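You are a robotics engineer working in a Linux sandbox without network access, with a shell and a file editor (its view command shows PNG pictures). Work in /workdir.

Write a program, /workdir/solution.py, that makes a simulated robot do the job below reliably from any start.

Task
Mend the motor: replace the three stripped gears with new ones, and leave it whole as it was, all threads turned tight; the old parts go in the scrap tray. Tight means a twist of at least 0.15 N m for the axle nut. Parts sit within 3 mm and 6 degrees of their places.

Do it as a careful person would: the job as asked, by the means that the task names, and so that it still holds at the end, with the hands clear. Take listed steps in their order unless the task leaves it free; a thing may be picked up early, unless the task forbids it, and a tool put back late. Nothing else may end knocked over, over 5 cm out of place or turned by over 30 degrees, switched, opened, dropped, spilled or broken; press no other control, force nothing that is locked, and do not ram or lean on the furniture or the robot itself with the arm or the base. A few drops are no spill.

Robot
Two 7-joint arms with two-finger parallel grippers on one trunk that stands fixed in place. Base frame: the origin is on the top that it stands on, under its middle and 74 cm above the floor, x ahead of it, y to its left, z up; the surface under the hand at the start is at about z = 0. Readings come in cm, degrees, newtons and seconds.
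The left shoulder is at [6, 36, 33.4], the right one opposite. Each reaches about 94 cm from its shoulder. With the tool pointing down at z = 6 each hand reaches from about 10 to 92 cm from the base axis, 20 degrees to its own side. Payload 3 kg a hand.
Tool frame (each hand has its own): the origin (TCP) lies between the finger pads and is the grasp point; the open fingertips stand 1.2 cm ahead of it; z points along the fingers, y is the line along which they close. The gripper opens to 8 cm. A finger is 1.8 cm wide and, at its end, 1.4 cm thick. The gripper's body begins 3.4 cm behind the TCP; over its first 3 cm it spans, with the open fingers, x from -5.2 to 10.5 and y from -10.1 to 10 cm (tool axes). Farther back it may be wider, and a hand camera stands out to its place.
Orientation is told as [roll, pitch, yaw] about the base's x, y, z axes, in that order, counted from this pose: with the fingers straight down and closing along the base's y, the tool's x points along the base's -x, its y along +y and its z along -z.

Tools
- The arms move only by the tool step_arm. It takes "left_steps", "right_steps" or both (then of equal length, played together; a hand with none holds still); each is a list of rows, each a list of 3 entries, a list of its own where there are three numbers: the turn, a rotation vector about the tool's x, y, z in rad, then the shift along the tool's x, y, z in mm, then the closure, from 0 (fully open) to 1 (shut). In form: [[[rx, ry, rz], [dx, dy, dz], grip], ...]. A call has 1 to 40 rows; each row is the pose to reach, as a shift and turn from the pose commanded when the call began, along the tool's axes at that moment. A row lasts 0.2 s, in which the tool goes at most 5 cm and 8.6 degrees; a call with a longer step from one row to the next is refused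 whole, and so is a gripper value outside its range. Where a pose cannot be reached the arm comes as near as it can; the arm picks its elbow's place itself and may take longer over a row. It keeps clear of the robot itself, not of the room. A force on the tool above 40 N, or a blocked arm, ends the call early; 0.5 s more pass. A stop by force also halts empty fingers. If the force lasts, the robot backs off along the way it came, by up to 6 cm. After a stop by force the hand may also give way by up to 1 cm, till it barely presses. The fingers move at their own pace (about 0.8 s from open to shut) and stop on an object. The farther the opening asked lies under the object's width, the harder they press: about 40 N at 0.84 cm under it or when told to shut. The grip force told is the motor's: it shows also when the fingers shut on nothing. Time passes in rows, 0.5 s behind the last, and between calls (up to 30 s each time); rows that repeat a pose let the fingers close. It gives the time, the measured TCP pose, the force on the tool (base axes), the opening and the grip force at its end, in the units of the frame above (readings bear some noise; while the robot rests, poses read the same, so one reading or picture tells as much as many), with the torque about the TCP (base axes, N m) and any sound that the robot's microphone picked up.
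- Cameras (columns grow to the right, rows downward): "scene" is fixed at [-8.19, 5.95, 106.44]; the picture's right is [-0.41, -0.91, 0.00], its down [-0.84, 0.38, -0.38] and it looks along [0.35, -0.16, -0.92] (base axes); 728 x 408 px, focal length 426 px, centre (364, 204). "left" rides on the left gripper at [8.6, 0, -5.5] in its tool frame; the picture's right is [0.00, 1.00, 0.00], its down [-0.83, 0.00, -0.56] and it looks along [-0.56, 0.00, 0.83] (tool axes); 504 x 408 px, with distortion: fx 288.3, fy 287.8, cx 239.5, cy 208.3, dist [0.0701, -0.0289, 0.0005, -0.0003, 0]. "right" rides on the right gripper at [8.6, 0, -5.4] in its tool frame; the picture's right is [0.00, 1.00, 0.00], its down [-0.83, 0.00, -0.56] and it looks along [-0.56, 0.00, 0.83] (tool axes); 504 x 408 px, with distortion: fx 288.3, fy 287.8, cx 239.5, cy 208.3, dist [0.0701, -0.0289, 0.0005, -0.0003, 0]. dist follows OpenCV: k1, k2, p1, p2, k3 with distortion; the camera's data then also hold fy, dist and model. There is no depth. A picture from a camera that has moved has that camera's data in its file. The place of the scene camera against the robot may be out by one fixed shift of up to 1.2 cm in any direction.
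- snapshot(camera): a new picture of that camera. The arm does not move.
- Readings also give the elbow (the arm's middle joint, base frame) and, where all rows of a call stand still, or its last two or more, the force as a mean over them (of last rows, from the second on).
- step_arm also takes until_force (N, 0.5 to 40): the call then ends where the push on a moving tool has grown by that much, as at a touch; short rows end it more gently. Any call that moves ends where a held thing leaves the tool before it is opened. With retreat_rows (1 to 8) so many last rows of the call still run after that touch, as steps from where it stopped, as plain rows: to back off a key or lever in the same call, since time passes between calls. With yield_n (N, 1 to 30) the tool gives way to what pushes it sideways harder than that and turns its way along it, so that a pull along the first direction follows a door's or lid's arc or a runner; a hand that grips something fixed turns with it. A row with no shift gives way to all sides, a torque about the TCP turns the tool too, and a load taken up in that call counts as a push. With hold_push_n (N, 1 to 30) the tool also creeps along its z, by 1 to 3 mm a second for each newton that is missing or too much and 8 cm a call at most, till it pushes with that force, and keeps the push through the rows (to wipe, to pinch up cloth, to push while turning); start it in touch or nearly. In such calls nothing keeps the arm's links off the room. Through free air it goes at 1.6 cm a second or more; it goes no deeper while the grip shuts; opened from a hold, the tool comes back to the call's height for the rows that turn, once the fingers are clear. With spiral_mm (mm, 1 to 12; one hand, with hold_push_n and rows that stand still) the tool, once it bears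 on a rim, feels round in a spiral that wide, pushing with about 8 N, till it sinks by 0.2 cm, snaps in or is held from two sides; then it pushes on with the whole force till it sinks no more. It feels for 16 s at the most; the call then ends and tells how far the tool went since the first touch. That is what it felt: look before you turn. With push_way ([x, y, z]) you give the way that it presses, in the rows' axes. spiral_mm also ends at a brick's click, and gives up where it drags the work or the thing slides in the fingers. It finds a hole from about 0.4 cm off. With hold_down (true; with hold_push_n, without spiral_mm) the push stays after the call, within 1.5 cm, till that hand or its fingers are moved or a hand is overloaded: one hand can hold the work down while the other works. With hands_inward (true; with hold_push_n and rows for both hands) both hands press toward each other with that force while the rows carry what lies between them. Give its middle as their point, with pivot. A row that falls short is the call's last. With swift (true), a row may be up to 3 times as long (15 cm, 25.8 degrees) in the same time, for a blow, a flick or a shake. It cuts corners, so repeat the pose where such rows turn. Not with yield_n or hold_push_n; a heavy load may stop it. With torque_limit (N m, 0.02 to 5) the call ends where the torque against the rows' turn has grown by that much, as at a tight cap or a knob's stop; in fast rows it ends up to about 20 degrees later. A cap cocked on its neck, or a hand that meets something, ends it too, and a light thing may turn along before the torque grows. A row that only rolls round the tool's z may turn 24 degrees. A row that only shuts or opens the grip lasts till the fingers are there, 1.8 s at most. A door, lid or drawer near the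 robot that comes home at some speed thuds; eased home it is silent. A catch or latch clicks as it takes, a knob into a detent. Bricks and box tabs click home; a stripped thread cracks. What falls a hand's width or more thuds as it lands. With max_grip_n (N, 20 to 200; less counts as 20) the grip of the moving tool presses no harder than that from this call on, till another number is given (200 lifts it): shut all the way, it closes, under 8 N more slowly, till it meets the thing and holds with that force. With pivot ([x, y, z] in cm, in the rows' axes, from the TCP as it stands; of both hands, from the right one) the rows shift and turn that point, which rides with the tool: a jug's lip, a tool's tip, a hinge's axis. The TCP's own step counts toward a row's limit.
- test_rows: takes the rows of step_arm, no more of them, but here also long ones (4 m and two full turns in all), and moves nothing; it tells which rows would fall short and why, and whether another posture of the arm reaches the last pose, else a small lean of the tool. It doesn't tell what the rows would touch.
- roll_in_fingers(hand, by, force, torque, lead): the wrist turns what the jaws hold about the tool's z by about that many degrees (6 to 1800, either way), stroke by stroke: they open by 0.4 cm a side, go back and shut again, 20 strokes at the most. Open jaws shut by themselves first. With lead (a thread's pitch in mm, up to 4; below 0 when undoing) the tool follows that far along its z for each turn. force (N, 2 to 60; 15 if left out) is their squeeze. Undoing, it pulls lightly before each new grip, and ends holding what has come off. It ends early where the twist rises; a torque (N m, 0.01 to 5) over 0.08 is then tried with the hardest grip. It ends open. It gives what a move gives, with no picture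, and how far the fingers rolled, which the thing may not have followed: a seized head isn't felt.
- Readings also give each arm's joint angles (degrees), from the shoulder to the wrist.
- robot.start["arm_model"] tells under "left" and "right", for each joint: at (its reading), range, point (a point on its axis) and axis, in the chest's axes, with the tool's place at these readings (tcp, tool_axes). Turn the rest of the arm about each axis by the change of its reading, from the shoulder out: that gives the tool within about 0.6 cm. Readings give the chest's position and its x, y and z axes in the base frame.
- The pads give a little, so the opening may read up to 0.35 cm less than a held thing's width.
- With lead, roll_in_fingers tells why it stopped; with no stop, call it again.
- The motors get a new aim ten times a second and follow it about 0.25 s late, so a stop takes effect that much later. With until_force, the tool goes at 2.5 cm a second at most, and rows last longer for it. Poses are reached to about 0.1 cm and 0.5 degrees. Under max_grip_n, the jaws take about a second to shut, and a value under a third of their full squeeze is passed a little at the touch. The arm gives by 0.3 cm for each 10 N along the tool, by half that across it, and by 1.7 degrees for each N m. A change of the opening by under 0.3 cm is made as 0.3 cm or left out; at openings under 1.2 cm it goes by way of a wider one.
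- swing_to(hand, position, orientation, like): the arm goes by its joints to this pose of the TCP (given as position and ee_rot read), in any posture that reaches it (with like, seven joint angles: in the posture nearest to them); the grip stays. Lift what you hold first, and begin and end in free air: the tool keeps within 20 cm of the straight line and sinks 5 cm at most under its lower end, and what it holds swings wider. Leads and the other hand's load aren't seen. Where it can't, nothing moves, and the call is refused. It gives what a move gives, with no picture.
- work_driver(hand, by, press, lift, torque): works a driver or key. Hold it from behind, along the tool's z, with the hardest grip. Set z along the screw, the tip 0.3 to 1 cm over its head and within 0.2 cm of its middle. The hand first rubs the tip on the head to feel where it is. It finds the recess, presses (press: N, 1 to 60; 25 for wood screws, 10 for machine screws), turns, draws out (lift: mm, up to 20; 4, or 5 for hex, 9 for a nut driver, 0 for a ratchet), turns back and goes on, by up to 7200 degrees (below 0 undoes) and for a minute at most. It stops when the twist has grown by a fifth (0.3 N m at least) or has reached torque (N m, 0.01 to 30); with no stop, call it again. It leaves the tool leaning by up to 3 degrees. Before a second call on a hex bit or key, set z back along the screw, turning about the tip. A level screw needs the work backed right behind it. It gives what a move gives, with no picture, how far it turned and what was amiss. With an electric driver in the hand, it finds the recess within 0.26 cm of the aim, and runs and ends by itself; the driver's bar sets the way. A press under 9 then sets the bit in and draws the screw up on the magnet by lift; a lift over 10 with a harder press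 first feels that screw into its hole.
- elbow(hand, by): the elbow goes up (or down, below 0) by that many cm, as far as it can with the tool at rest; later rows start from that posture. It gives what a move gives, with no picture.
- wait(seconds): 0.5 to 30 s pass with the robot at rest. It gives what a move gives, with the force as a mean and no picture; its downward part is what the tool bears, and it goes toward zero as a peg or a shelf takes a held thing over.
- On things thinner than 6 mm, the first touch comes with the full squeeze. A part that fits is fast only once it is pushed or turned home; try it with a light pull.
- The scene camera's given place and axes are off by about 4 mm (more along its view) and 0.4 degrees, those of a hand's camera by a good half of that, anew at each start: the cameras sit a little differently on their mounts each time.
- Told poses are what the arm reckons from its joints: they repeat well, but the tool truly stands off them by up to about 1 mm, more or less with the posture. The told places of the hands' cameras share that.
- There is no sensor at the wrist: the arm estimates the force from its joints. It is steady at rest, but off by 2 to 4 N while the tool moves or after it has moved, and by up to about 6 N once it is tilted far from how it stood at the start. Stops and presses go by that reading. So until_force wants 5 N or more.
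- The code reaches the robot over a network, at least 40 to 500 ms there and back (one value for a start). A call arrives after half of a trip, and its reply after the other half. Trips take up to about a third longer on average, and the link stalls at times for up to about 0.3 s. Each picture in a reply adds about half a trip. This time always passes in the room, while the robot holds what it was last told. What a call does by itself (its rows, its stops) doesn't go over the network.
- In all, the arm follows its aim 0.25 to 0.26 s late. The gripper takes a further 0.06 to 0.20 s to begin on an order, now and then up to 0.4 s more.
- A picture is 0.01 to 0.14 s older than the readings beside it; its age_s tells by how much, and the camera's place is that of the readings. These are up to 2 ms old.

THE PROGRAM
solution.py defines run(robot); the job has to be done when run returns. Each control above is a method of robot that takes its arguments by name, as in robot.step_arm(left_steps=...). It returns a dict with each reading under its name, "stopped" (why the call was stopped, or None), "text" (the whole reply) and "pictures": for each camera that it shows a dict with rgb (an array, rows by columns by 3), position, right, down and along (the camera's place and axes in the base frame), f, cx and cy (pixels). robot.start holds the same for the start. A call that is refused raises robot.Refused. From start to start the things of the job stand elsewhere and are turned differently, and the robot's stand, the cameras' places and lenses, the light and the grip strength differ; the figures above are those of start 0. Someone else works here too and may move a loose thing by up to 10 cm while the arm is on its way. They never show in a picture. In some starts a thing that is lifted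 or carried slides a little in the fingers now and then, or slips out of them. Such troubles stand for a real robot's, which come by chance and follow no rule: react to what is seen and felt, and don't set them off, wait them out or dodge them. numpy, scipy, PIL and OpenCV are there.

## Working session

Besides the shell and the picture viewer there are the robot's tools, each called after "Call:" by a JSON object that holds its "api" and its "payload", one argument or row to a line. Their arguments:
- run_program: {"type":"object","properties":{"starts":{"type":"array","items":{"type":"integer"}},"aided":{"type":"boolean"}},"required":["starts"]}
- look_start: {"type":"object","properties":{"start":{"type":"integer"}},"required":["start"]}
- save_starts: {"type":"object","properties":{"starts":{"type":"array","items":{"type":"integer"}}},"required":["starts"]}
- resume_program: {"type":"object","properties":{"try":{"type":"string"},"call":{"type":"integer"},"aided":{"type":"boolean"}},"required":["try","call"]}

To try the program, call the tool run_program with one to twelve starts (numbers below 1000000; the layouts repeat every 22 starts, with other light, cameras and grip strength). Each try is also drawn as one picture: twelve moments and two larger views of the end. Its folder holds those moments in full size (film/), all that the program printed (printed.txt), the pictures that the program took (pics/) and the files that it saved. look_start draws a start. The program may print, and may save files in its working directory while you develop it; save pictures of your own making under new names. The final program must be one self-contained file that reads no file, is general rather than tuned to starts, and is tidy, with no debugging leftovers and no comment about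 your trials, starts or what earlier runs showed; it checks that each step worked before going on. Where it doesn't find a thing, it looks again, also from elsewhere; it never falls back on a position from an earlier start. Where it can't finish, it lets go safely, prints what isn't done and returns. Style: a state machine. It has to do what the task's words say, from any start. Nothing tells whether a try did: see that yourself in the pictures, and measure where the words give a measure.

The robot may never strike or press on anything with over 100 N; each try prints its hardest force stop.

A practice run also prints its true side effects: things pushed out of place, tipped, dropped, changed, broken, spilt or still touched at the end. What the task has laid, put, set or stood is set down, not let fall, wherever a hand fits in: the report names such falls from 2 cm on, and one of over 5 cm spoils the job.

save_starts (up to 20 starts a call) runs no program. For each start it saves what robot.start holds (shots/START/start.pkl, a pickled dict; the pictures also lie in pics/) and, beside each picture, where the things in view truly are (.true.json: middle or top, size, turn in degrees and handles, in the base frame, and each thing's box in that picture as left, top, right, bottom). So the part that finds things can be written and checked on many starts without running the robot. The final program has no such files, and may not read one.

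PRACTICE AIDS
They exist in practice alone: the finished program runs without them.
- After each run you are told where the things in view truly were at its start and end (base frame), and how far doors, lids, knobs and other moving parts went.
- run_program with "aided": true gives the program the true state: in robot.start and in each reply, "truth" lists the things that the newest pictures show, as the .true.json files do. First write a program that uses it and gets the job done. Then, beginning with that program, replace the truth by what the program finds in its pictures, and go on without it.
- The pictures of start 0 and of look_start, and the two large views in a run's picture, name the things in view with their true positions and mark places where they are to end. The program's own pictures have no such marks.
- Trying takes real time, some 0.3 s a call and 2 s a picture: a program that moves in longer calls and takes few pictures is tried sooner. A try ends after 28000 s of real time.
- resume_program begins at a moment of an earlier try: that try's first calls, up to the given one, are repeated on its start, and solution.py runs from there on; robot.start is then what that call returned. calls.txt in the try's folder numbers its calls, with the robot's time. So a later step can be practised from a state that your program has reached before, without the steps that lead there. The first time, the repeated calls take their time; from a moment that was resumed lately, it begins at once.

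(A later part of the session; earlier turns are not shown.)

```bash
cd /workdir && cat src/d_job.py
```

```text
# ---------------------------------------------------------------- the job

CRUISE = AXLE_TOP + 3.3      # height of the TCP that clears the axle with a small part in hand
LOOKOUT = 40.0               # height of the TCP for a wide view
HOVER = 6.0                  # of the TCP over a grip, for the last look
TRAY_HOVER = 12.0            # likewise over the tray, to see all of it
PATIENCE = 14                # setbacks, searches and second tries in one move before the job is given up
NUT_TORQUE = 0.3             # N m
MOST_TWIST = 70              # of the upper arm, past which raising the elbow no longer takes it back
LEANS = (-19, 45)            # the range of the hand's pitch with the fingertips at the table


@dataclass(eq=False)
class Part:
    kind: Kind
    pin: int = None             # which of the three pins a gear belongs on
    home: np.ndarray = None     # its pose in the motor
    pose: np.ndarray = None     # where it was last known to be
    in_motor: bool = True

    @property
    def upright(self):
        return slant(frame(self.pose)) < 1


def grip_pose(kind, pose, yaw, lean):
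    """The hand's pose on an upright part."""
    height = kind.grip_height + (0 if kind.lean else 0.25 * abs(np.sin(np.radians(lean))))
    return pose_at(pose[:2] + (0.12 * heading(yaw) if kind.lean else 0), pose[2] + height, yaw, lean)


class Job:
    """A state machine: each state is a method that returns the next one."""

    def __init__(self, robot):
        self.robot = robot
        self.arms = {name: Arm(robot, name) for name in SIDES}
        self.arm = self.arms['left']
        self.nut, self.spacer, self.shell, self.plate = (Part(kind) for kind in (NUT, SPACER, SHELL, PLATE))
        self.old = [Part(OLD_GEAR, pin) for pin in range(3)]
        self.new = [Part(NEW_GEAR, pin, in_motor=False) for pin in range(3)]
        covers = [self.nut, self.spacer, self.shell, self.plate]
        self.parts = covers + self.old + self.new
        self.moves = ([(part, self.set_aside) for part in covers] + [(part, self.scrap) for part in self.old]
                      + [(part, self.fit) for part in self.new + covers[::-1]])
        self.axle = self.leaflet = self.tray = self.pegs = self.bench = self.lettering = self.shell_spot = None
        self.held = None        # the frame of the held part, seen from the hand
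        self.grip = None        # the hand's pose for the coming grasp
        self.goal = None        # of the last travel
        self.setbacks, self.failed_goals = 0, []
        self.unchecked = list(self.old)

    def run(self):
        state = self.find_motor
        while state:
            state = self.attempt(state) if self.setbacks <= PATIENCE else self.give_up()

    def attempt(self, state):
        print('STATE', state.__name__, self.moves[0][0].kind.name if self.moves else '')  # dev
        try:
            return state()
        except (Setback, self.robot.Refused) as setback:
            print(f'{state.__name__}: {setback}')
            if isinstance(setback, Slipped) and self.held is not None:
                self.part.pose, self.part.in_motor, self.held = pose_of(frame(self.arm.pose) @ self.held), False, None
            elif self.goal is not None:
                self.failed_goals.append(self.goal)
            self.setbacks += 1
            return self.recover

    @property
    def part(self):
        return self.moves[0][0] if self.moves else None

    @property
    def destination(self):
        return self.moves[0][1]

    def move_done(self):
        self.moves.pop(0)
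        self.setbacks, self.failed_goals = 0, []
        return self.next_move

    # ------------------------------------------------ getting about

    def obstacles(self):
        """For each known thing but the part in work, a function that gives the gap to it."""
        things = [post([2, 0], 6, 12), post([-1, 0], 3, 90)]
        things += [post(xy, radius, top) for xy in SHOULDERS.values() for radius, top in ((10.6, 14), (9.8, 45))]
        if self.bench is not None:
            things += [self.bench.wall, board_slab(self.pegs)]
        if self.leaflet is not None:
            things.append(leaflet_wedge(self.leaflet))
        if self.tray is not None:
            things.append(tray_walls(self.tray))
        if self.axle is not None:
            things += [post(self.axle, 7, SHELL.seat + SHELL_DECK - 0.3 if self.shell.in_motor else OLD_GEAR.seat - 0.3),
                       post(self.axle, 1.7, AXLE_TOP)]
        for part in self.parts:
            if part is not self.part and part.pose is not None:
                kind, z = part.kind, part.pose[2]
                things += [post(part.pose, kind.radius, z + min(kind.height, SHELL_DECK) - 0.3), post(part.pose, 1.1, z + kind.height)]
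        return things

    def gaps(self, points, poses):
        """The least gap to each obstacle as the hand, with these points on it, goes through the poses."""
        poses = np.atleast_2d(poses)
        placed = riding(points, poses)
        gaps = [gap(placed).min() for gap in [table_top, *self.obstacles()]]
        if self.leaflet is not None:
            gaps.append(leaflet_wedge(self.leaflet)(forearm_points(self.arm, poses)).min())
        return np.array(gaps)

    def clutter_gap(self, points, pose):
        placed = np.hstack([riding(points, pose[None]), forearm_points(self.arm, pose[None])])
        return self.bench.clutter(placed).min()

    def outline(self):
        """Points on the hand and on what it holds."""
        points = hand_points(max(self.arm.width, self.arm.opening))
        return points if self.held is None else np.vstack([points, carried(self.held, self.part.kind.rims())])

    def routes(self, goal):
        """Clear ways to a pose, the best first: up, across by one corner at most, and down."""
        start, points = self.arm.pose, self.outline()
        wanted = np.minimum(2.5, self.gaps(points, [start, goal]) - 0.15)
        across = bearing(goal - start) + 90
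        sides = (0, 180) if distance(start, goal) > 15 else range(0, 360, 60)
        asides = [np.zeros(2)] + [by * heading(across + side) for by in (4, 8, 13) for side in sides]
        options = []
        for height, aside in product(max(start[2], goal[2]) + np.array([0, 3, 6, 9, 12, 16, 20, 26]), asides):
            corners = start, (start + goal) / 2 + np.r_[aside, 0, 0, 0, 0], goal
            path = [*[self.arm.drawn_in(at_height(corner, height)) for corner in corners], goal]
            line = line_through([start, *path], step=1.5, turn=8)
            options.append((height + 0.3 * np.linalg.norm(aside) + 3 * cramp(self.arm, line), (path, line)))
        return (path for path, line in cheapest_first(options) if np.all(self.gaps(points, line) >= wanted))

    def travel(self, goals, above):
        """Goes to so far above the first of the goals that the arm can reach, and returns that goal.
        Goals like those that have led to a setback come last."""
        if self.held is None and self.arm.twist > MOST_TWIST:
            self.arm.untwist()
        elif 12 < self.arm.twist <= MOST_TWIST:
            self.arm.raise_elbow()

        def failures(goal):
            return sum(np.all(abs(wrap(goal - failed)) < [2.5, 2.5, 2.5, 10, 10, 35]) for failed in self.failed_goals)
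        for goal in sorted(goals, key=failures):
            for path in islice(self.routes(raised(goal, above(goal) if callable(above) else above)), 3):
                if self.arm.can_follow([*path, goal]):
                    self.goal = goal
                    self.arm.move(*path, step=3.5 if self.held is None else 2.5)
                    return goal
        raise Setback('no way leads there')

    def look_from(self, xy, yaw, z=LOOKOUT):
        self.travel([pose_at(xy, z, option) for option in self.arm.yaws(np.array(xy), yaw)], 0)
        return View(self.arm)

    def viewpoints(self, point, aways, earlier=()):
        """The hand's poses that show a point from so far away and from another side than the earlier views, the best first."""
        arm, points, costs = self.arm, self.outline(), []
        yaws = [yaw for yaw in arm.yaws(point, 0, 30) if all(abs(wrap(yaw - other)) > 55 for other in earlier)]
        for away, lean, yaw in product(aways, (0, 25), yaws):
            pose = pose_at([0, 0], 0, yaw, lean)
            pose[:3] = point - carried(frame(pose), np.array([0.5, 0, -away]))
            if self.gaps(points, pose).min() > 2:
                sight = np.linspace(carried(frame(pose), arm.camera_place), point, 60)
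                sight = sight[np.linalg.norm(sight - point, axis=1) > 1.2]
                blocked = min(gap(sight).min() for gap in self.obstacles()) < -0.1
                costs.append((away + lean / 5 + abs(yaw - arm.pose[5]) / 40 + 3 * cramp(arm, pose) + 20 * blocked, pose))
        return cheapest_first(costs)

    def look_at(self, point, aways, earlier=()):
        self.travel(self.viewpoints(point, aways, earlier)[:10], 0)
        return View(self.arm)

    def ranked(self, poses, points, handicap=lambda pose: 0):
        """The poses with enough room for the hand on its way down, the most comfortable first."""
        costs = []
        for pose in poses:
            line = [raised(pose, by) for by in np.linspace(0, HOVER, 4)]
            room = self.gaps(points, line).min()
            if room > 0.3:
                crowded = max(0, 1 - self.clutter_gap(points, pose)) if self.bench.room(pose) > 0 else 0
                twist = abs(pose[5] - self.arm.easy_yaw(pose))
                cost = 4 * max(0, 2.5 - room) + crowded + 2 * cramp(self.arm, line) + twist / 120 + abs(pose[4]) / 6
                costs.append((cost + handicap(pose), pose))
        return cheapest_first(costs)

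    def motor_grips(self, part):
        """The hand's poses on a part that sits in the motor, the best first."""
        kind, home = part.kind, part.home
        if part.pin is not None:
            wishes = [bearing(home[:2] - self.axle) + off for off in (0, 10, -10, 20, -20)]
        elif kind is PLATE:
            wishes = sorted(wrap(home[5] + 60 + np.array([0, 120, 240])), key=abs)
        else:
            wishes = -self.arm.side * np.array([120, 150, 180, 90])
        return [grip_pose(kind, home, yaw, kind.lean) for wish in wishes for yaw in self.arm.yaws(home, wish)]

    def bench_grips(self, part):
        """The hand's poses on a loose part, the best first."""
        kind, pose = part.kind, part.pose
        if not part.upright:
            return self.righting_grips(part)
        if kind is PLATE:
            yaws = self.arm.yaws(pose, pose[5] + 60, 120)
        elif kind is SHELL:
            yaws = [yaw for grip in self.motor_grips(part) for yaw in self.arm.yaws(pose, pose[5] + grip[5] - part.home[5])]
        else:
            yaws = self.arm.yaws(pose, pose[5], 60 if kind is NUT else 15)
        points = hand_points(kind.width + 1.4)
        usual, leaning = ([grip_pose(kind, pose, yaw, lean) for lean in leans for yaw in yaws]
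                          for leans in ([kind.lean], [lean for lean in (0, 15, 30, *LEANS) if abs(lean - kind.lean) > 5]))
        askew = [turned(grip, by) for grip in usual + leaning for by in (-15, 15)] if kind is NUT else []
        return [grip for grips in (usual, leaning, askew) for grip in self.ranked(grips, points)[:10]]

    def righting_grips(self, part):
        """The hand's poses on a part that has tipped, first those from which a turn of the wrist brings it nearest to upright."""
        kind, matrix = part.kind, frame(part.pose)
        place = carried(matrix, np.array([0, 0, kind.grip_height if slant(matrix) < 45 else kind.height / 2]))
        place[2] = max(place[2], max(kind.lowest(part.pose), 0) + 1.5)
        pitches = np.array([frame(pose_at(place, 0, 0, pitch))[2, :3] for pitch in np.linspace(*LEANS, 33)])

        def handicap(grip):
            up = matrix[:3, 2] @ frame(grip)[:3, :3]
            return np.degrees(np.arccos(np.clip(pitches @ up, -1, 1)).min()) / 2 + 20 * abs(up[1])

        grips = [pose_at(place, place[2] + 0.004 * abs(lean), yaw, lean)
                 for lean in (0, 15, 30, *LEANS) for yaw in self.arm.yaws(place, bearing(matrix[:3, 2]), 15)]
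        return self.ranked(grips, hand_points(kind.width + 1.8), handicap)[:25]

    def parking(self, part):
        """Spots on the bare table for a part, each with a yaw of the hand, the best first."""
        arm, kind = self.arm, part.kind
        spots = np.stack(np.meshgrid(np.arange(20, 70, 2.0), np.arange(-70, 71, 2.0), [0.5]), -1).reshape(-1, 3)
        around = np.min([gap(spots) for gap in [self.bench.room, *self.obstacles()]], 0) - kind.radius
        if self.shell.in_motor and part is not self.shell:
            around = np.minimum(around, distance(spots, self.shell_spot) - SHELL.radius - kind.radius - 1)
        usable = (around > 1.2) & (abs(distance(spots, arm.shoulder) - 45) < 17)
        points, found = hand_points(kind.width + 1.4), []
        for spot, free in zip(spots[usable], around[usable]):
            cost = distance(spot, self.axle) + 1.5 * max(0, 17 - leaflet_wedge(self.leaflet)(spot)) + max(0, 5 - free)
            for turn in (-60, -30, 0, 30, 60) if kind.lean else (0, 45, 90):
                hand = grip_pose(kind, pose_at(spot, 0), bearing(spot[:2] - arm.shoulder) - arm.side * turn, kind.lean)
                room = min(free, self.gaps(points, hand)[1:].min(), self.clutter_gap(points, hand) + 0.5)
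                if room > 1:
                    found.append((cost + 6 * max(0, 3 - room) + 3 * cramp(arm, hand), (spot[:2], hand[5])))
        return cheapest_first(found)

    # ------------------------------------------------ seeing

    def seek(self, what, shape, guess, reach, lookouts, count=1, turn=180.0):
        """Looks from one place after another till that many of a thing are seen."""
        for xy, yaw in lookouts:
            view = self.look_from(xy, yaw)
            found = locate(view, shape, guess, reach, turn=turn)
            if len(found) >= count:
                return view, [pose for _, pose in found[:count]]
        raise Setback(f'{what} not found')

    def may_be(self, view, part, point):
        """Whether what the view shows at a point is neither another part nor a picture on the leaflet."""
        for other in self.parts:
            if other is not part and other.pose is not None and other.kind is not SHELL and (other.kind is part.kind or not other.in_motor):
                gap = np.linalg.norm(view.pixels(other.kind.middle(other.pose)) - view.pixels(point)) / view.scale(point)
                if gap < np.clip(0.8 * other.kind.radius, 1.2, 1.7):
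                    return False
        return point[2] > 0 and leaflet_wedge(self.leaflet)(np.linspace(point, view.camera[:3, 3])).min() > -0.5

    def in_the_open(self, kind, point):
        """Whether nothing but bare table is near a part at that point."""
        return min(gap(point) for gap in [self.bench.room, *self.obstacles()]) > kind.radius + 0.5
< truncated lines 275-474 >
... -self.arm.side * np.array([120, 210, 30]):
                seen = self.seen_in_motor(part, self.look_from(self.axle, yaw, CRUISE + 2))
                if seen is not None:
                    print('FOUND in motor', seen)  # dev
                    part.pose, part.in_motor = seen, True
                    return self.move_done if self.destination == self.fit and self.sits(part, seen) else self.next_move
        examined = []
        for view in self.sweep(part.pose):
            for point in self.clues(view, part)[:3]:
                if sum(np.linalg.norm(point - other) < 1 for other in examined) >= (3 if self.in_the_open(part.kind, point) else 1):
                    continue
                examined.append(point)
                seen = self.examine(part, point, view)
                if seen is None:
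                    continue
                scrapped = self.destination == self.scrap and self.in_tray(part.kind.middle(seen))
                print('FOUND', seen)  # dev
                if scrapped or self.bench_grips(replace(part, pose=seen)):
                    part.pose = seen
                    return self.move_done if scrapped else self.reach_for_loose_part
        self.setbacks += PATIENCE // 2
        raise Setback(f'{part.kind.name} not found')

    def grasp(self):
        arm, part = self.arm, self.part
        arm.move(raised(self.grip, 2.2), step=1.5)
        arm.feel_to(self.grip, step=0.3)
        if arm.pose[2] > self.grip[2] + 0.25:
            raise Setback('the fingers do not get down to the part')
        if not arm.can_follow([raised(arm.pose, HOVER)]):
            raise Setback('the arm could not lift the part from there')
        if part.kind is NUT and part.in_motor:
            return self.unscrew
        arm.set_opening(0)
        if abs(arm.width - part.kind.width) > (0.3 if part.upright else 1.15):
            raise Setback('the fingers did not close on the part')
        return self.lift

    def unscrew(self):
        for _ in range(12):
            stop = self.arm.roll(-1080)
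            self.part.pose = pose_at(self.axle, self.arm.pose[2] - NUT.grip_height, self.arm.pose[5])
            if 'come off' in stop:
                return self.lift
        raise Setback('the nut does not come off')

    def lift(self):
        arm, part, kind = self.arm, self.part, self.part.kind
        self.held = np.linalg.inv(frame(arm.pose)) @ frame(part.pose)
        unscrewed = kind is NUT and part.in_motor
        rise = AXLE_TOP + 1.5 - part.pose[2] if part.in_motor else 5
        part.in_motor = False
        arm.move(raised(arm.pose, 2.5), step=0.5)
        arm.move(raised(arm.pose, max(rise - 2.5, 0.5)), step=1.5)
        if unscrewed:
            arm.unwind()
        return self.carry

    def carry(self):
        self.measure_held()
        roll, pitch = self.hand_with_yaw(self.axle, 0, 0)[3:5] - [0, self.part.kind.lean]
        least, most = self.part.kind.leeway
        if self.destination == self.fit and not (least < pitch < most and abs(roll) < min(most, 8)):
            self.setbacks += 1
            return self.set_aside
        return self.destination

    # ------------------------------------------------ states: placing a part

    def hand_for(self, pose, yaw_near):
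        """The hand's pose that puts the held part at a pose."""
        return pose_of(frame(pose) @ np.linalg.inv(self.held), yaw_near)

    def hand_with_yaw(self, xy, z, yaw):
        """The hand's pose, near a yaw, that holds the part level at a place."""
        up = self.held[:3, 2]
        hand = np.r_[0, 0, 0, np.degrees(np.arctan2([up[1], -up[0]], [max(up[2], 0.5), up[2]])), yaw]
        hand[:3] = np.r_[xy[:2], z] - (frame(hand) @ self.held)[:3, 3]
        return hand

    def setting_down(self, xy, z, yaw, tip=0.0):
        """The hand's pose with the part on a surface, as near to level, or to the given tip, as the hand can lean."""
        hand = self.hand_with_yaw(xy, z, yaw)
        hand[3:5] = np.clip(hand[3:5] + [0, tip], [-8, LEANS[0] - 1], [8, LEANS[1] + 1])
        low = self.outline()
        return raised(hand, z - carried(frame(hand), low[low[:, 2] < 3])[:, 2].min())

    def put_down(self, pose):
        self.arm.move(raised(pose, 3.4), step=1.5)
        self.arm.feel_to(raised(pose, 1.0), step=0.3)
        for _ in range(2):
            self.arm.feel_to(raised(pose, -0.5), step=0.12, force=6)
            if self.arm.pose[2] < pose[2] + 0.3:
                return self.let_go(HOVER)
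        raise Setback('something lies in the way')

    def let_go(self, rise):
        arm, part = self.arm, self.part
        part.pose, self.held = pose_of(frame(arm.pose) @ self.held), None
        arm.set_opening(part.kind.opening)
        arm.move(raised(arm.pose, rise), step=1.5)

    def set_aside(self):
        part, spots = self.part, self.parking(self.part)
        poses = [self.setting_down(spot, 0, yaw) for spot, yaw in spots[:30:3]]
        if poses and abs(poses[0][4] - part.kind.lean) > 5:
            poses = [self.setting_down(spot, 0, yaw) for spot, _ in spots[:90:5] for yaw in self.arm.yaws(spot, 0, 30)]
            poses = self.ranked(poses, self.outline())[:20]
        yaw = self.travel(poses, HOVER)[5]
        spot = pose_of(frame(self.arm.pose) @ self.held)
        self.measure_held()
        self.put_down(self.setting_down(spot, 0, yaw))
        seen = self.sightings(View(self.arm), part, at_height(part.pose, 0), 3) if slant(frame(part.pose)) < 12 else None
        if not seen:
            return self.search
        part.pose = seen[0]
        return self.move_done if self.destination == self.set_aside else self.next_move

    @property
    def scrapped(self):
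        return [gear for gear in self.old if not gear.in_motor and gear is not self.part]

    def follow_tray(self, view):
        """Looks at the tray again. True if it has been moved, and with it what it holds."""
        found = locate(view, TRAY, self.tray, 12, turn=45)
        if not found or (distance(found[0][1], self.tray) < 1.8 and abs(found[0][1][5] - self.tray[5]) < 6):
            return False
        shift, self.tray = frame(found[0][1]) @ np.linalg.inv(frame(self.tray)), found[0][1]
        print('TRAY MOVED', self.tray)  # dev
        for gear in self.scrapped:
            gear.pose = pose_of(shift @ frame(gear.pose))
        return True

    def scrap_poses(self):
        """The hand's poses that lay the held gear on the tray's floor, then those that lay it on another gear."""
        arm, points = self.arm, hand_points(OLD_GEAR.opening)
        spots = [carried(frame(self.tray), np.array([along, across, TRAY_FLOOR]))
                 for along in np.linspace(-6.9, 6.9, 7) for across in np.linspace(-3.4, 3.4, 5)]
        spots = [spot for spot in spots if all(distance(spot, gear.pose) > 4.7 for gear in self.scrapped)]
        stacks = [gear.pose[:3] + [0, 0, OLD_GEAR.height] for gear in self.scrapped
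                  if gear.upright and sum(distance(gear.pose, other.pose) < 2 for other in self.scrapped) == 1]
        poses = []
        for places in (sorted(spots, key=lambda spot: -distance(spot, arm.shoulder))[:12], stacks):
            options = [self.setting_down(place, place[2], yaw, tip)
                       for place in places for yaw in arm.yaws(place, 0, 15) for tip in (0, 12, 24, 36)]
            options = [pose for pose in options if cramp(arm, [pose, raised(pose, TRAY_HOVER)]) < 2.5]
            poses += self.ranked(options, points)[:12]
        return poses

    def scrap(self):
        arm, part = self.arm, self.part
        pose = self.travel(self.scrap_poses(), TRAY_HOVER)
        if self.follow_tray(View(arm)):
            self.setbacks += 1
            return self.scrap
        self.put_down(pose)
        stacked = any(distance(part.pose, gear.pose) < 2 for gear in self.scrapped)
        view = View(arm)
        seen = locate(view, SHAPES[OLD_GEAR], pose_at(part.pose, TRAY_FLOOR + stacked * OLD_GEAR.height), 2.5)
        if not seen:
            return self.search
        part.pose = seen[0][1]
        around = np.r_[part.pose[:2], TRAY_FLOOR] + circle(2.8, 0)[:, :3]
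        if view.coloured('red', around[view.shows(around)]).mean() < 0.3:
            raise Setback('the gear does not lie in the tray')
        return self.move_done

    def seat_pose(self, yaw):
        """The hand's pose, near a yaw, that holds the part in its place in the motor."""
        kind, home = self.part.kind, self.part.home
        hand = self.hand_with_yaw(home, kind.seat, yaw)
        if kind in (NUT, SPACER):
            return hand
        natural = pose_of(frame(hand) @ self.held)[5]
        turn = wrap(home[5] - natural, 360 if kind is SHELL else SHAPES[kind].period)
        return self.hand_for(pose_at(home, kind.seat, natural + turn), yaw + turn)

    def fit(self):
        arm, part, kind = self.arm, self.part, self.part.kind
        goal = self.travel([self.seat_pose(grip[5]) for grip in self.motor_grips(part)], AXLE_TOP + 1.8 - kind.seat)
        self.measure_held()
        goal = self.seat_pose(goal[5])
        entry = raised(goal, kind.entry - kind.seat)
        arm.move(raised(entry, 1.2), step=1.5)
        arm.move(raised(entry, 0.4), step=0.4)
        arm.feel_to(raised(entry, -0.6), step=0.1)
        if arm.pose[2] > entry[2] - (0.15 if kind is NUT else 0.35):
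            print('SPIRAL', kind.name, arm.pose - entry)  # dev
            arm.feel_round(3)
            if arm.pose[2] > entry[2] - 0.15:
                raise Setback('the bore does not find its post')
        if kind is NUT:
            return self.screw_on
        self.push_home(goal)
        print('  . FIT', kind.name, arm.pose - goal)  # dev
        part.in_motor = True
        self.let_go(CRUISE - arm.pose[2])
        return self.check_seat

    def push_home(self, goal):
        """Slides the part down its post. Where it catches, the hand feels round; where it is keyed, the hand twists."""
        arm, kind = self.arm, self.part.kind
        twists = [sign * by * (1.7 if kind is NEW_GEAR else 1) for by in (1, 2, 3, 4) for sign in (1, -1)]
        twist = 0
        for _ in range(10):
            arm.feel_to(raised(turned(goal, twist), -0.1), step=0.2, force=10)
            short = arm.pose[2] - goal[2]
            if short < 0.35:
                return
            if abs(short - kind.keyed) > 0.25:
                print('CAUGHT', kind.name, arm.pose - goal)  # dev
                arm.feel_round(2)
                if arm.pose[2] - goal[2] < 0.35 or arm.pose[2] - goal[2] > short - 0.1:
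                    break
            elif twists:
                twist = twists.pop(0)
                print('TWIST', kind.name, twist, arm.pose - goal)  # dev
                arm.move(raised(arm.pose, 0.3), at_height(turned(goal, twist), arm.pose[2] + 0.4), step=0.2)
        if arm.pose[2] > goal[2] + 0.55:
            raise Setback('it does not go home')

    def screw_on(self):
        arm, nut = self.arm, self.nut
        self.held, nut.in_motor = None, True
        for _ in range(12):
            stop = arm.roll(1080, torque=NUT_TORQUE)
            print('  . ROLL', stop, arm.pose[2])  # dev
            if 'twist' in stop:
                break
        nut.pose = pose_at(self.axle, arm.pose[2] - NUT.grip_height)
        arm.opening = NUT.opening
        arm.move(at_height(arm.pose, CRUISE + 1), step=1.5)
        arm.unwind()
        if 'twist' not in stop:
            raise Setback('the nut does not come tight')
        return self.check_seat

    def check_seat(self):
        part = self.part
        for turn in (0, 40, -40, 80):
            yaw = self.arm.pose[5] if not turn else -120 * self.arm.side + turn
            upright = not turn and abs(self.arm.pose[4]) < 20
            seen = self.seen_in_motor(part, None if upright else self.look_from(self.axle, yaw, CRUISE + 1))
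            if seen is not None:
                print('  . SEAT', part.kind.name, seen - part.home)  # dev
                part.pose = seen
                if self.sits(part, seen):
                    return self.move_done
        if seen is None:
            part.in_motor = False
            return self.search
        raise Setback('it does not sit in its place')

    # ------------------------------------------------ states: setbacks and the end

    def rise_clear(self):
        """Goes straight up, leaning away from the robot's nearer base where that is in the way."""
        arm = self.arm
        below = arm.pose[2] - pose_of(frame(arm.pose) @ self.held)[2] if self.held is not None else 1.5
        height = AXLE_TOP + 1.8 + below if self.axle is None or distance(arm.pose, self.axle) < 12 else HOVER + 2 + below
        if arm.pose[2] > height:
            return
        base = min(SHOULDERS.values(), key=lambda xy: distance(xy, arm.pose))
        starts = [leaned(arm.pose, bearing(arm.pose[:2] - base), by) for by in (0, 6, 12)]
        paths = [[start, arm.drawn_in(at_height(start, height))] for start in starts]
        arm.move(*next(filter(arm.can_follow, paths), paths[0]), step=1.0)

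    def recover(self):
        arm = self.arm
        View(arm)  # dev
        if self.held is None and arm.opening == 0:
            arm.set_opening(self.part.kind.opening)
        self.rise_clear()
        if arm.twist > MOST_TWIST or self.setbacks % 4 == 3:
            arm.untwist()
        if self.held is not None:
            return self.carry
        return self.search if self.shell_spot is not None and self.moves and not self.part.in_motor else self.next_move

    def give_up(self):
        """Puts down what the hand holds and withdraws."""
        self.attempt(self.rise_clear)
        if self.held is not None:
            self.attempt(self.set_aside)
        self.attempt(self.withdraw)
        print('Not done:', ', '.join(f'{move.__name__} {part.kind.name}' for part, move in self.moves) or 'the last check')
        return None

    def withdraw(self):
        if self.held is not None:
            self.arm.feel_to(raised(self.arm.pose, -carried(frame(self.arm.pose), self.outline())[:, 2].min()))
            self.let_go(HOVER)
        self.arm.move(self.arm.drawn_in(at_height(self.arm.pose, max(self.arm.pose[2], CRUISE + 5))))

    def finish(self):
        """Looks once more whether the old gears still lie in the tray, and leaves the hand clear of everything."""
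        if self.unchecked:
            view = self.look_at(self.tray[:3], (22, 30, 38))
            self.follow_tray(view)
        while self.unchecked:
            gear = self.unchecked.pop()
            top = carried(frame(gear.pose), SHAPES[OLD_GEAR].face)
            if (view.coloured('orange', top) - view.coloured('red', top)).mean() < 0.3:
                print('RECHECK', gear.pose)  # dev
                self.moves = [(gear, self.scrap)]
                return self.search
        self.withdraw()
        print('The motor is mended.')
        return None


def run(robot):
    Job(robot).run()
```

```bash
cd /workdir && sed -n 273,478p src/d_job.py
```

```text
        """Whether nothing but bare table is near a part at that point."""
        return min(gap(point) for gap in [self.bench.room, *self.obstacles()]) > kind.radius + 0.5

    def may_rest(self, kind, pose):
        """Whether a part at that pose is neither inside something nor in the air."""
        middle, lowest = kind.middle(pose), kind.lowest(pose)
        inside = kind not in (SHELL, PLATE) and min(gap(middle) for gap in self.obstacles()) < 0.25
        return lowest > -0.6 and not inside and not (lowest > 0.7 and self.in_the_open(kind, middle))

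    def sightings(self, view, part, guess, reach):
        """The poses at which the view shows the part lying loose and upright, the likeliest first."""
        found = [pose for _, pose in locate(view, SHAPES[part.kind], pose_at(guess, guess[2]), reach)
                 if self.may_be(view, part, part.kind.middle(pose))]
        return [by_lettering(view, pose, self.lettering) for pose in found] if part.kind is SHELL else found

    def clues(self, view, part):
        """Points where the view shows something like the part, on any surface it may have fallen on, the best first."""
        kind, here = part.kind, self.arm.pose
        tops = [SHELL.seat + SHELL_DECK] if self.shell.in_motor else [OLD_GEAR.seat, SUN_TOP, PIN_TOP]
        low = [(here, 0, 24), *[(peg, BOARD_TOP, 3.8) for peg in self.pegs]]
        high = [(peg, PEG_SEAT, 2) for peg in self.pegs] + [(self.axle, z, 7) for z in tops]
        if not self.shell.in_motor and part is not self.shell:
            high.append((self.shell.pose, SHELL_DECK, 6))
        found = [(1 + score, kind.middle(pose)) for xy, z, reach in low + high if distance(xy, here) < 24 + reach
                 for score, pose in locate(view, SHAPES[kind], pose_at(xy, z), reach)]
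        if kind not in (SHELL, PLATE):
            found += [hit for xy, z, reach in low for hit in patches(view, kind, pose_at(xy, z + kind.height / 2), reach)
                      if z or self.bench.room(hit[1]) > -1 or self.in_tray(hit[1])]
        return [point for _, point in distinct(found, 1.2) if self.may_be(view, part, point)]

    def examine(self, part, point, seen_from):
        """Looks closely from two sides. The pose of the part, however it lies near the point, or None."""
        kind, views = part.kind, []
        for _ in range(2):
            try:
                views.append(self.look_at(point, kind.height / 2 + np.array([6, 9, 12, 17]), [view.yaw for view in views]))
            except Setback:
                return None
        score, pose = tumbled(views, kind, point, [self.axle_solid], toward=seen_from.camera[:3, 3])
        print('  . EXAMINE', point, score, pose)  # dev
        middle = kind.middle(pose)
        alone = self.in_the_open(kind, middle)
        if (score < ALL_ROUND[kind].enough * (0.7 if alone else 1) or not self.may_rest(kind, pose)
                or not all(self.may_be(view, part, middle) for view in views)):
            return None
        if slant(frame(pose)) < (30 if alone else 12 if kind is NUT else 5):
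            pose = pose_at(middle, 0.0 if alone else max(0.0, middle[2] - kind.height / 2), pose[5])
        return by_lettering(views[1], pose, self.lettering) if kind is SHELL else pose

    def in_tray(self, point):
        along, across, z = local(self.tray, point[:3])
        return abs(along) < TRAY_SIZE[0] / 2 - 0.8 and abs(across) < TRAY_SIZE[1] / 2 - 0.8 and z < TRAY_RIM

    @property
    def axle_solid(self):
        return pose_at(self.axle, 0), (0.65, SUN_TOP, AXLE_TOP)

    def seen_in_motor(self, part, view=None):
        """The pose of a part on its axle or pin, or None."""
        view = view or View(self.arm)
        pose = on_post(view, part.kind, part.home, [self.axle_solid])
        return by_lettering(view, pose, self.lettering) if part.kind is SHELL and pose is not None else pose

    def sits(self, part, pose):
        period = 360 if part.kind is SHELL else SHAPES[part.kind].period
        return (abs(pose[2] - part.kind.seat) < 0.28
                and (part.kind not in (SHELL, PLATE) or abs(wrap(pose[5] - part.home[5], period)) < 4))

    def measure_held(self):
        if slant(self.held) > 50:
            return
        kind, hand, view = self.part.kind, frame(self.arm.pose), View(self.arm)
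        guess = pose_of(hand @ self.held)
        seen = in_fingers(view, kind, guess)
        if seen is None:
            score, seen = tumbled([view], kind, kind.middle(guess))
            print('TUMBLED IN HAND', score, seen)  # dev
            if score < 0.75 * ALL_ROUND[kind].enough:
                raise Setback('the part is not seen in the fingers')
        print('  . HELD', pose_of(self.held), pose_of(np.linalg.inv(hand) @ frame(seen)))  # dev
        self.held = np.linalg.inv(hand) @ frame(seen)

    # ------------------------------------------------ states: getting to know the bench

    def find_motor(self):
        if self.axle is None:
            self.arms['right'].rest()
            self.arm.move(at_height(self.arm.pose, LOOKOUT), pose_at([38, 0], LOOKOUT, -60))
        lookouts = [([26, 0], 180), ([30, 15], 180), ([30, -15], 180), ([30, 0], 0)]
        _, (motor,) = self.seek('motor', CLOSED_MOTOR, pose_at([24, 0], SHELL.seat), 30, lookouts)
        self.axle = motor[:2]
        if distance(self.axle, self.arm.shoulder) < 31:
            self.arm.move(pose_at([40, 10], LOOKOUT, 0))
            self.arm.rest()
            self.arm = self.arms['right']
            self.arm.move(pose_at([40, -20], LOOKOUT + 4, 0), pose_at([36, 0], LOOKOUT, 0))
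        return self.survey

    def survey(self):
        """Finds the things round the motor, then the motor's exact place together with the camera's."""
        side, axle = self.arm.side, self.axle
        behind = [(axle + [13, aside], 180) for aside in (0, 12, -12)]
        wide, _ = self.seek('new gears', SHAPES[NEW_GEAR], pose_at(axle + [8, 0], PEG_SEAT), 40, behind, count=3)
        ahead = [(axle + [14, aside], 0) for aside in (0, 8, -8)]
        front, (self.leaflet,) = self.seek('leaflet', LEAFLET, pose_at(axle + [20, 0], 0), 14, ahead, turn=27)
        beside = self.look_from(axle + [24, 38 * side], 0)
        close = [self.look_from(axle, yaw * side + 5 * self.setbacks, z) for yaw, z in ((-30, 23), (-210, 23), (-120, CRUISE))]
        home = calibrate(close, CLOSED_MOTOR, pose_at(axle, SHELL.seat))
        home = refine([*close, wide], CLOSED_MOTOR, home, LYING, with_mount=True)
        if min(likeness(view, CLOSED_MOTOR, home) for view in close) < 0.4:
            raise Setback('the pictures of the motor do not agree')
        self.axle, self.lettering = home[:2], sum(lettering(view, home) for view in close)
        for part in (self.nut, self.spacer, self.shell):
            part.home = part.pose = at_height(home, part.kind.seat)

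        gears = [pose for _, pose in locate(wide, SHAPES[NEW_GEAR], pose_at(axle + [8, 0], PEG_SEAT), 40)]
        for part, pose in zip(self.new, sorted(gears[:3], key=lambda gear: distance(gear, axle))):
            part.pose = pose
        self.pegs = [part.pose[:2] for part in self.new]
        trays = locate(wide, TRAY, pose_at(axle + [8, 0], 0), 36)
        self.tray = trays[0][1] if trays else self.seek('scrap tray', TRAY, pose_at(axle + [8, 0], 0), 45, behind[1:])[1][0]
        self.bench = Bench([wide, front, beside])
        spots = self.parking(self.shell)
        if not spots:
            raise Setback('no room on the table')
        self.shell_spot = spots[0][0]
        print('  . SURVEY', home, self.arm.mount, self.tray, self.leaflet, self.shell_spot)  # dev
        return self.next_move

    def inspect_gearing(self):
        """The plate's arms lie on the pins, and each gear meshes with one tooth pointing straight outward."""
        self.plate.home = pose_at(self.axle, PLATE.seat)
        for yaw in (180, -120 * self.arm.side, -60 * self.arm.side):
            seen = self.seen_in_motor(self.plate, self.look_from(self.axle + 2 * heading(yaw + 180), yaw, CRUISE + 1))
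            if seen is not None:
                break
        else:
            self.plate.home = None
            raise Setback('retaining plate not found')
        self.plate.home = self.plate.pose = pose_at(self.axle, PLATE.seat, seen[5])
        for old, new in zip(self.old, self.new):
            outward = 180 + wrap(seen[5] - 180, 120) + 120 * old.pin
            old.home = old.pose = new.home = pose_at(self.axle + PIN_CIRCLE * heading(outward), OLD_GEAR.seat, outward)
        print('  . GEARING', seen)  # dev
        return self.next_move

    # ------------------------------------------------ states: taking a part

    def next_move(self):
        if self.shell_spot is None:
            return self.find_motor if self.axle is None else self.survey
        if not self.moves:
            return self.finish
        if self.part.home is None:
            return self.inspect_gearing
        return self.reach_into_motor if self.part.in_motor else self.reach_for_loose_part

    def reach_into_motor(self):
        part = self.part
        self.arm.opening = part.kind.opening
        grips = [raised(grip, part.pose[2] - part.kind.seat) for grip in self.motor_grips(part)]
        self.grip = self.travel(grips, lambda grip: max(CRUISE - grip[2], 2.5))
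        return self.grasp

    def reach_for_loose_part(self):
        part, kind = self.part, self.part.kind
        self.arm.opening = kind.width + (1.4 if part.upright else 1.8)
        self.grip = self.travel(self.bench_grips(part), HOVER)
        if not part.upright:
            return self.grasp
        seen = self.sightings(View(self.arm), part, part.pose, 12)
        if not seen:
            return self.search
        before, part.pose = part.pose, min(seen, key=lambda pose: distance(pose, part.pose))
        turn = {NUT: wrap(part.pose[5] - before[5], 60), PLATE: wrap(part.pose[5] - before[5], 120),
                SHELL: wrap(part.pose[5] - before[5])}.get(kind, 0)
        if distance(part.pose, before) > 1.5 or abs(turn) > 8:
            print('MOVED', kind.name, before, part.pose)  # dev
            self.setbacks += 1
            return self.reach_for_loose_part
        self.grip = grip_pose(kind, part.pose, self.grip[5] + turn, self.grip[4])
        return self.grasp

    def sweep(self, near):
        """Views that between them show the table within reach from two sides, beginning near a place."""
        spots = [np.array([x, self.axle[1] + aside, 0]) for x in (10, 30, 56) for aside in range(-54, 55, 18)]
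        spots = [(distance(spot, near), spot) for spot in spots if distance(spot, self.arm.shoulder) < 80]
        spots = [(spot, []) for spot in [np.r_[near[:2], 0], *cheapest_first(spots)]]
        for spot, yaws in spots[:1] + spots + spots[1:]:
            try:
                view = self.look_at(spot, (22, 30, 38), yaws)
            except Setback:
                continue
            yaws.append(view.yaw)
            yield view

    def search(self):
        part = self.part
        self.arm.opening = FULL_OPENING
        self.setbacks += 1
        if distance(part.pose, self.axle) < 9:
            for yaw in -self.arm.side * np.array([120, 210, 30]):
                seen = self.seen_in_motor(part, self.look_from(self.axle, yaw, CRUISE + 2))
                if seen is not None:
                    print('FOUND in motor', seen)  # dev
                    part.pose, part.in_motor = seen, True
```

```bash
cd /workdir && cat src/a_head.py && cat dev/sum.sh dev/lg.sh dev/tr.py dev/jb.py dev/ed.py
```

```text
"""Mend the hub motor: take it apart, scrap the stripped gears, fit new ones and close it again.

Lengths are in cm and angles in degrees. A pose is [x, y, z, roll, pitch, yaw] in the base frame.
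The pose of a part is that of the middle of its underside. The hand's frame has its origin at the
TCP and lies like the base frame when the fingers point straight down at yaw 0, so its camera
stands on its -x side and a positive pitch leans the hand away from the camera.
"""
from dataclasses import dataclass, replace
from itertools import islice, product

import cv2
import numpy as np
from scipy import ndimage
from scipy.spatial.transform import Rotation


# ---------------------------------------------------------------- geometry

def pose_at(xy, z, yaw=0.0, pitch=0.0):
    return np.array([xy[0], xy[1], z, 0.0, pitch, yaw])


def raised(pose, by):
    return pose + [0, 0, by, 0, 0, 0]


def turned(pose, by):
    return pose + [0, 0, 0, 0, 0, by]


def at_height(pose, z):
    return raised(pose, z - pose[2])


def wrap(angle, period=360.0):
    return (angle + period / 2) % period - period / 2


def heading(angle):
    angle = np.radians(angle)
    return np.stack([np.cos(angle), np.sin(angle)], -1)


def bearing(vector):
    return np.degrees(np.arctan2(vector[..., 1], vector[..., 0]))


def distance(a, b):
    """As seen from above."""
    return np.linalg.norm(np.asarray(a)[..., :2] - np.asarray(b)[..., :2], axis=-1)


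def frame(pose):
    matrix = np.eye(4)
    matrix[:3, :3] = Rotation.from_euler('xyz', pose[3:], degrees=True).as_matrix()
    matrix[:3, 3] = pose[:3]
    return matrix


def pose_of(matrix, yaw_near=0.0):
    pose = np.r_[matrix[:3, 3], Rotation.from_matrix(matrix[:3, :3]).as_euler('xyz', degrees=True)]
    pose[5] = yaw_near + wrap(pose[5] - yaw_near)
    return pose


def carried(matrix, points):
    return points @ matrix[:3, :3].T + matrix[:3, 3]


def leaned(pose, toward, by):
    """The pose with its top tipped toward a bearing."""
    matrix = frame(pose)
    matrix[:3, :3] = Rotation.from_rotvec(np.r_[by * heading(toward + 90), 0], degrees=True).as_matrix() @ matrix[:3, :3]
    return pose_of(matrix, pose[5])


def slant(matrix):
    """The angle of a frame's z axis from the upright."""
    return np.degrees(np.arccos(np.clip(matrix[2, 2], -1, 1)))


def local(pose, points):
    """Points seen from an upright thing: along its yaw, across it, and their height."""
    along = heading(pose[5])
    offset = points[..., :2] - pose[:2]
    return offset @ along, offset @ [-along[1], along[0]], points[..., 2]


def cheapest_first(options):
    """The options of (cost, option) pairs."""
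    return [option for _, option in sorted(options, key=lambda entry: entry[0])]


def line_through(poses, step, turn):
    """Evenly spaced poses on the straight lines from the first pose to the last."""
    line = []
    for start, end in zip(poses, poses[1:]):
        change = end - start
        count = max(np.linalg.norm(change[:3]) / step, np.linalg.norm(change[3:]) / turn, 1)
        line += list(np.linspace(start, end, int(np.ceil(count)) + 1)[1:])
    return line


# ---------------------------------------------------------------- the motor's parts

@dataclass(frozen=True)
class Kind:
    name: str
    radius: float
    height: float
    seat: float         # height of its underside in the motor
    entry: float        # height of its underside where its bore meets the axle or pin
    grip_height: float  # of the TCP over its underside
    width: float        # between the pads
    opening: float      # of the fingers that clears it in the motor
    leeway: tuple       # by how much less and more the hand may lean and still fit it
    keyed: float = 0.0  # height over its seat from which it goes on only at the right yaw
    lean: float = 0.0   # pitch of the hand that keeps the gripper's body clear of the axle
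    reversible: bool = False

    def middle(self, pose):
        return carried(frame(pose), np.array([0, 0, self.height / 2]))

    def rims(self):
        """Points round its underside and its top."""
        rings = (self.radius, 0), (min(self.radius, self.width / 2), self.height)
        return np.vstack([np.c_[radius * heading(np.arange(0, 360, 30)), np.full(12, z)] for radius, z in rings])

    def lowest(self, pose):
        return carried(frame(pose), self.rims())[:, 2].min()


AXLE_TOP = 15.9
SHELL_DECK = 6.53           # height of the shell's flat top over its underside
PIN_TOP = 10.3
PIN_CIRCLE = 3.375
SUN_TOP = 9.5
SUN_TEETH, GEAR_TEETH, RING_TEETH = 18, 27, 72
TOOTH = 360 / GEAR_TEETH
THREAD_PITCH_MM = 1.75

NUT = Kind('axle nut', 1.25, 1.2, 14.3, AXLE_TOP, 1.55, 1.9, 3.2, (-4, 4))
SPACER = Kind('spacer', 1.1, 1.3, 13.0, AXLE_TOP, 1.35, 2.15, 3.35, (-21, 21), reversible=True)
SHELL = Kind('hub shell', 7.0, 8.0, 5.0, AXLE_TOP - 6.0, 7.9, 3.4, 4.6, (-8, 8), keyed=1.2)
PLATE = Kind('retaining plate', 4.3, 1.4, 9.6, AXLE_TOP, 1.93, 2.85, 3.75, (-6, 6), keyed=0.7, lean=40)
OLD_GEAR = Kind('stripped gear', 2.175, 1.2, 8.3, PIN_TOP, 1.4, 4.2, 5.4, (-4, 17), reversible=True)
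NEW_GEAR = Kind('new gear', 2.175, 1.2, 8.3, PIN_TOP, 1.4, 4.2, 5.4, (-4, 17), keyed=1.2, reversible=True)

BOARD_SIZE, BOARD_TOP, PEG_SEAT = (22.0, 8.0), 1.5, 2.3
TRAY_SIZE, TRAY_RIM, TRAY_FLOOR = np.array([20.0, 13.0]), 3.0, 0.4
LEAFLET_WIDTH, LEAFLET_DEPTH, LEAFLET_HEIGHT, LEAFLET_SLOPE = 42.0, 19.3, 26.5, 1.75


class Setback(Exception):
    """A step did not work out; the job looks again and repeats it."""


class Slipped(Setback):
    """The part has left the fingers."""
#!/bin/bash
# sum.sh runprefix : the notable lines of each log
for d in runs/$1*; do echo "== $d $(grep -c '^STATE' $d/log.txt) states, t=$(grep '^  # ' $d/log.txt | tail -1 | awk '{print $3}')"; awk '/^STATE/{s=$2" "$3} /^  # /{n=$2} !/^(  #|   pic|   test|STATE|  \.|SPIRAL)/{print "  ["n" "s"] "$0}' $d/log.txt | sed 's/np.float64//g' | cut -c1-${2:-170}; done
#!/bin/bash
# lg.sh run from to
awk -v a=$2 -v b=$3 '/^  # /{n=$2} n>=a && n<=b' runs/$1/log.txt | grep -v '^   test' | sed "s/{'until_force': \([0-9]*\)}/uf\1/; s/stopped in row//; s/ (left hand)//; s/ (right hand)//; s/np.float64//g; s/\\['stops so far.*//" | cut -c1-${4:-170}
import sys,glob,pickle
d=sys.argv[1]; names=sys.argv[2:]
for f in sorted(glob.glob(d+'/s*.pkl')):
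    p=pickle.load(open(f,'rb'))
    print(f.split('/')[-1][:-4], [ (t['name'][:6],[round(x,2) for x in t.get('centre',t.get('top'))],round(t.get('yaw',0),1),round(t.get('tilt',0),1)) for t in (p['truth'] or []) if any(n in t['name'] for n in names)])
"""offline Job with the scene of a run"""
import sys, types, pickle, glob, re, time, numpy as np, cv2
sys.path.insert(0,'/workdir/dev')
from data import *; from mont import mont
S=types.ModuleType('S'); sys.modules['S']=S
exec(compile('\n\n'.join(open('/workdir/src/'+f).read() for f in ('a_head.py','b_arm.py','c_eyes.py','d_job.py')),'S','exec'),S.__dict__)
np.set_printoptions(precision=2,suppress=True,linewidth=200)
class R:
    start=pickle.load(open('/workdir/shots/0/start.pkl','rb')); Refused=KeyError
    def snapshot(s,camera): return {'pictures':{camera:s.p}}
def view(job,p):
    job.robot.p=p; a=job.arm; a.pose=np.r_[p['tcp'],p['ee']]; a.width=p['width']; v=S.View(a); v.p=p; return v
def job(run):
    j=S.Job(R()); line=[l for l in open(f'/workdir/runs/{run}/log.txt') if 'SURVEY' in l][-1]
    home,mount,tray,leaf,spot=[np.array(x.split(),float) for x in re.findall(r'\[([^]]*)\]',line)]
    fs=sorted(glob.glob(f'/workdir/runs/{run}/s*_survey_*.pkl'))[-6:]; ps=[load(f) for f in fs]
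    j.arm=j.arms[ps[0]['cam']]; j.arm.mount=mount; j.arm.camera_place=np.mean([S.carried(np.linalg.inv(S.frame(np.r_[p['tcp'],p['ee']])),np.array(p['position'])) for p in ps],0); j.axle=home[:2]; j.tray=tray; j.leaflet=leaf; j.shell_spot=spot
    vs=[view(j,p) for p in ps]; j.bench=S.Bench(vs[:3]); j.lettering=sum(S.lettering(v,home) for v in vs[3:])
    for part in (j.nut,j.spacer,j.shell): part.home=part.pose=S.at_height(home,part.kind.seat)
    g=[pose for _,pose in S.locate(vs[0],S.SHAPES[S.NEW_GEAR],S.pose_at(j.axle+[8,0],S.PEG_SEAT),40)][:3]
    j.pegs=[x[:2] for x in g]
    return j
def opened(j):
    for part in (j.nut,j.spacer,j.shell,j.plate): part.in_motor=False; part.pose=None
    j.shell.pose=S.pose_at(j.shell_spot,0)
    for k in range(3):
        out=180+120*k; j.old[k].home=j.new[k].home=S.pose_at(j.axle+S.PIN_CIRCLE*S.heading(out),8.3,out)
class Ed:
    def __init__(s,f): s.f='/workdir/src/'+f; s.d=open(s.f).read()
    def rep(s,old,new):
        assert s.d.count(old)==1,(s.d.count(old),old); s.d=s.d.replace(old,new)
    def between(s,a,b,new):
        assert s.d.count(a)==1,(s.d.count(a),a); i=s.d.index(a); j=s.d.index(b,i); s.d=s.d[:i]+new+s.d[j:]
    def save(s): open(s.f,'w').write(s.d)
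```

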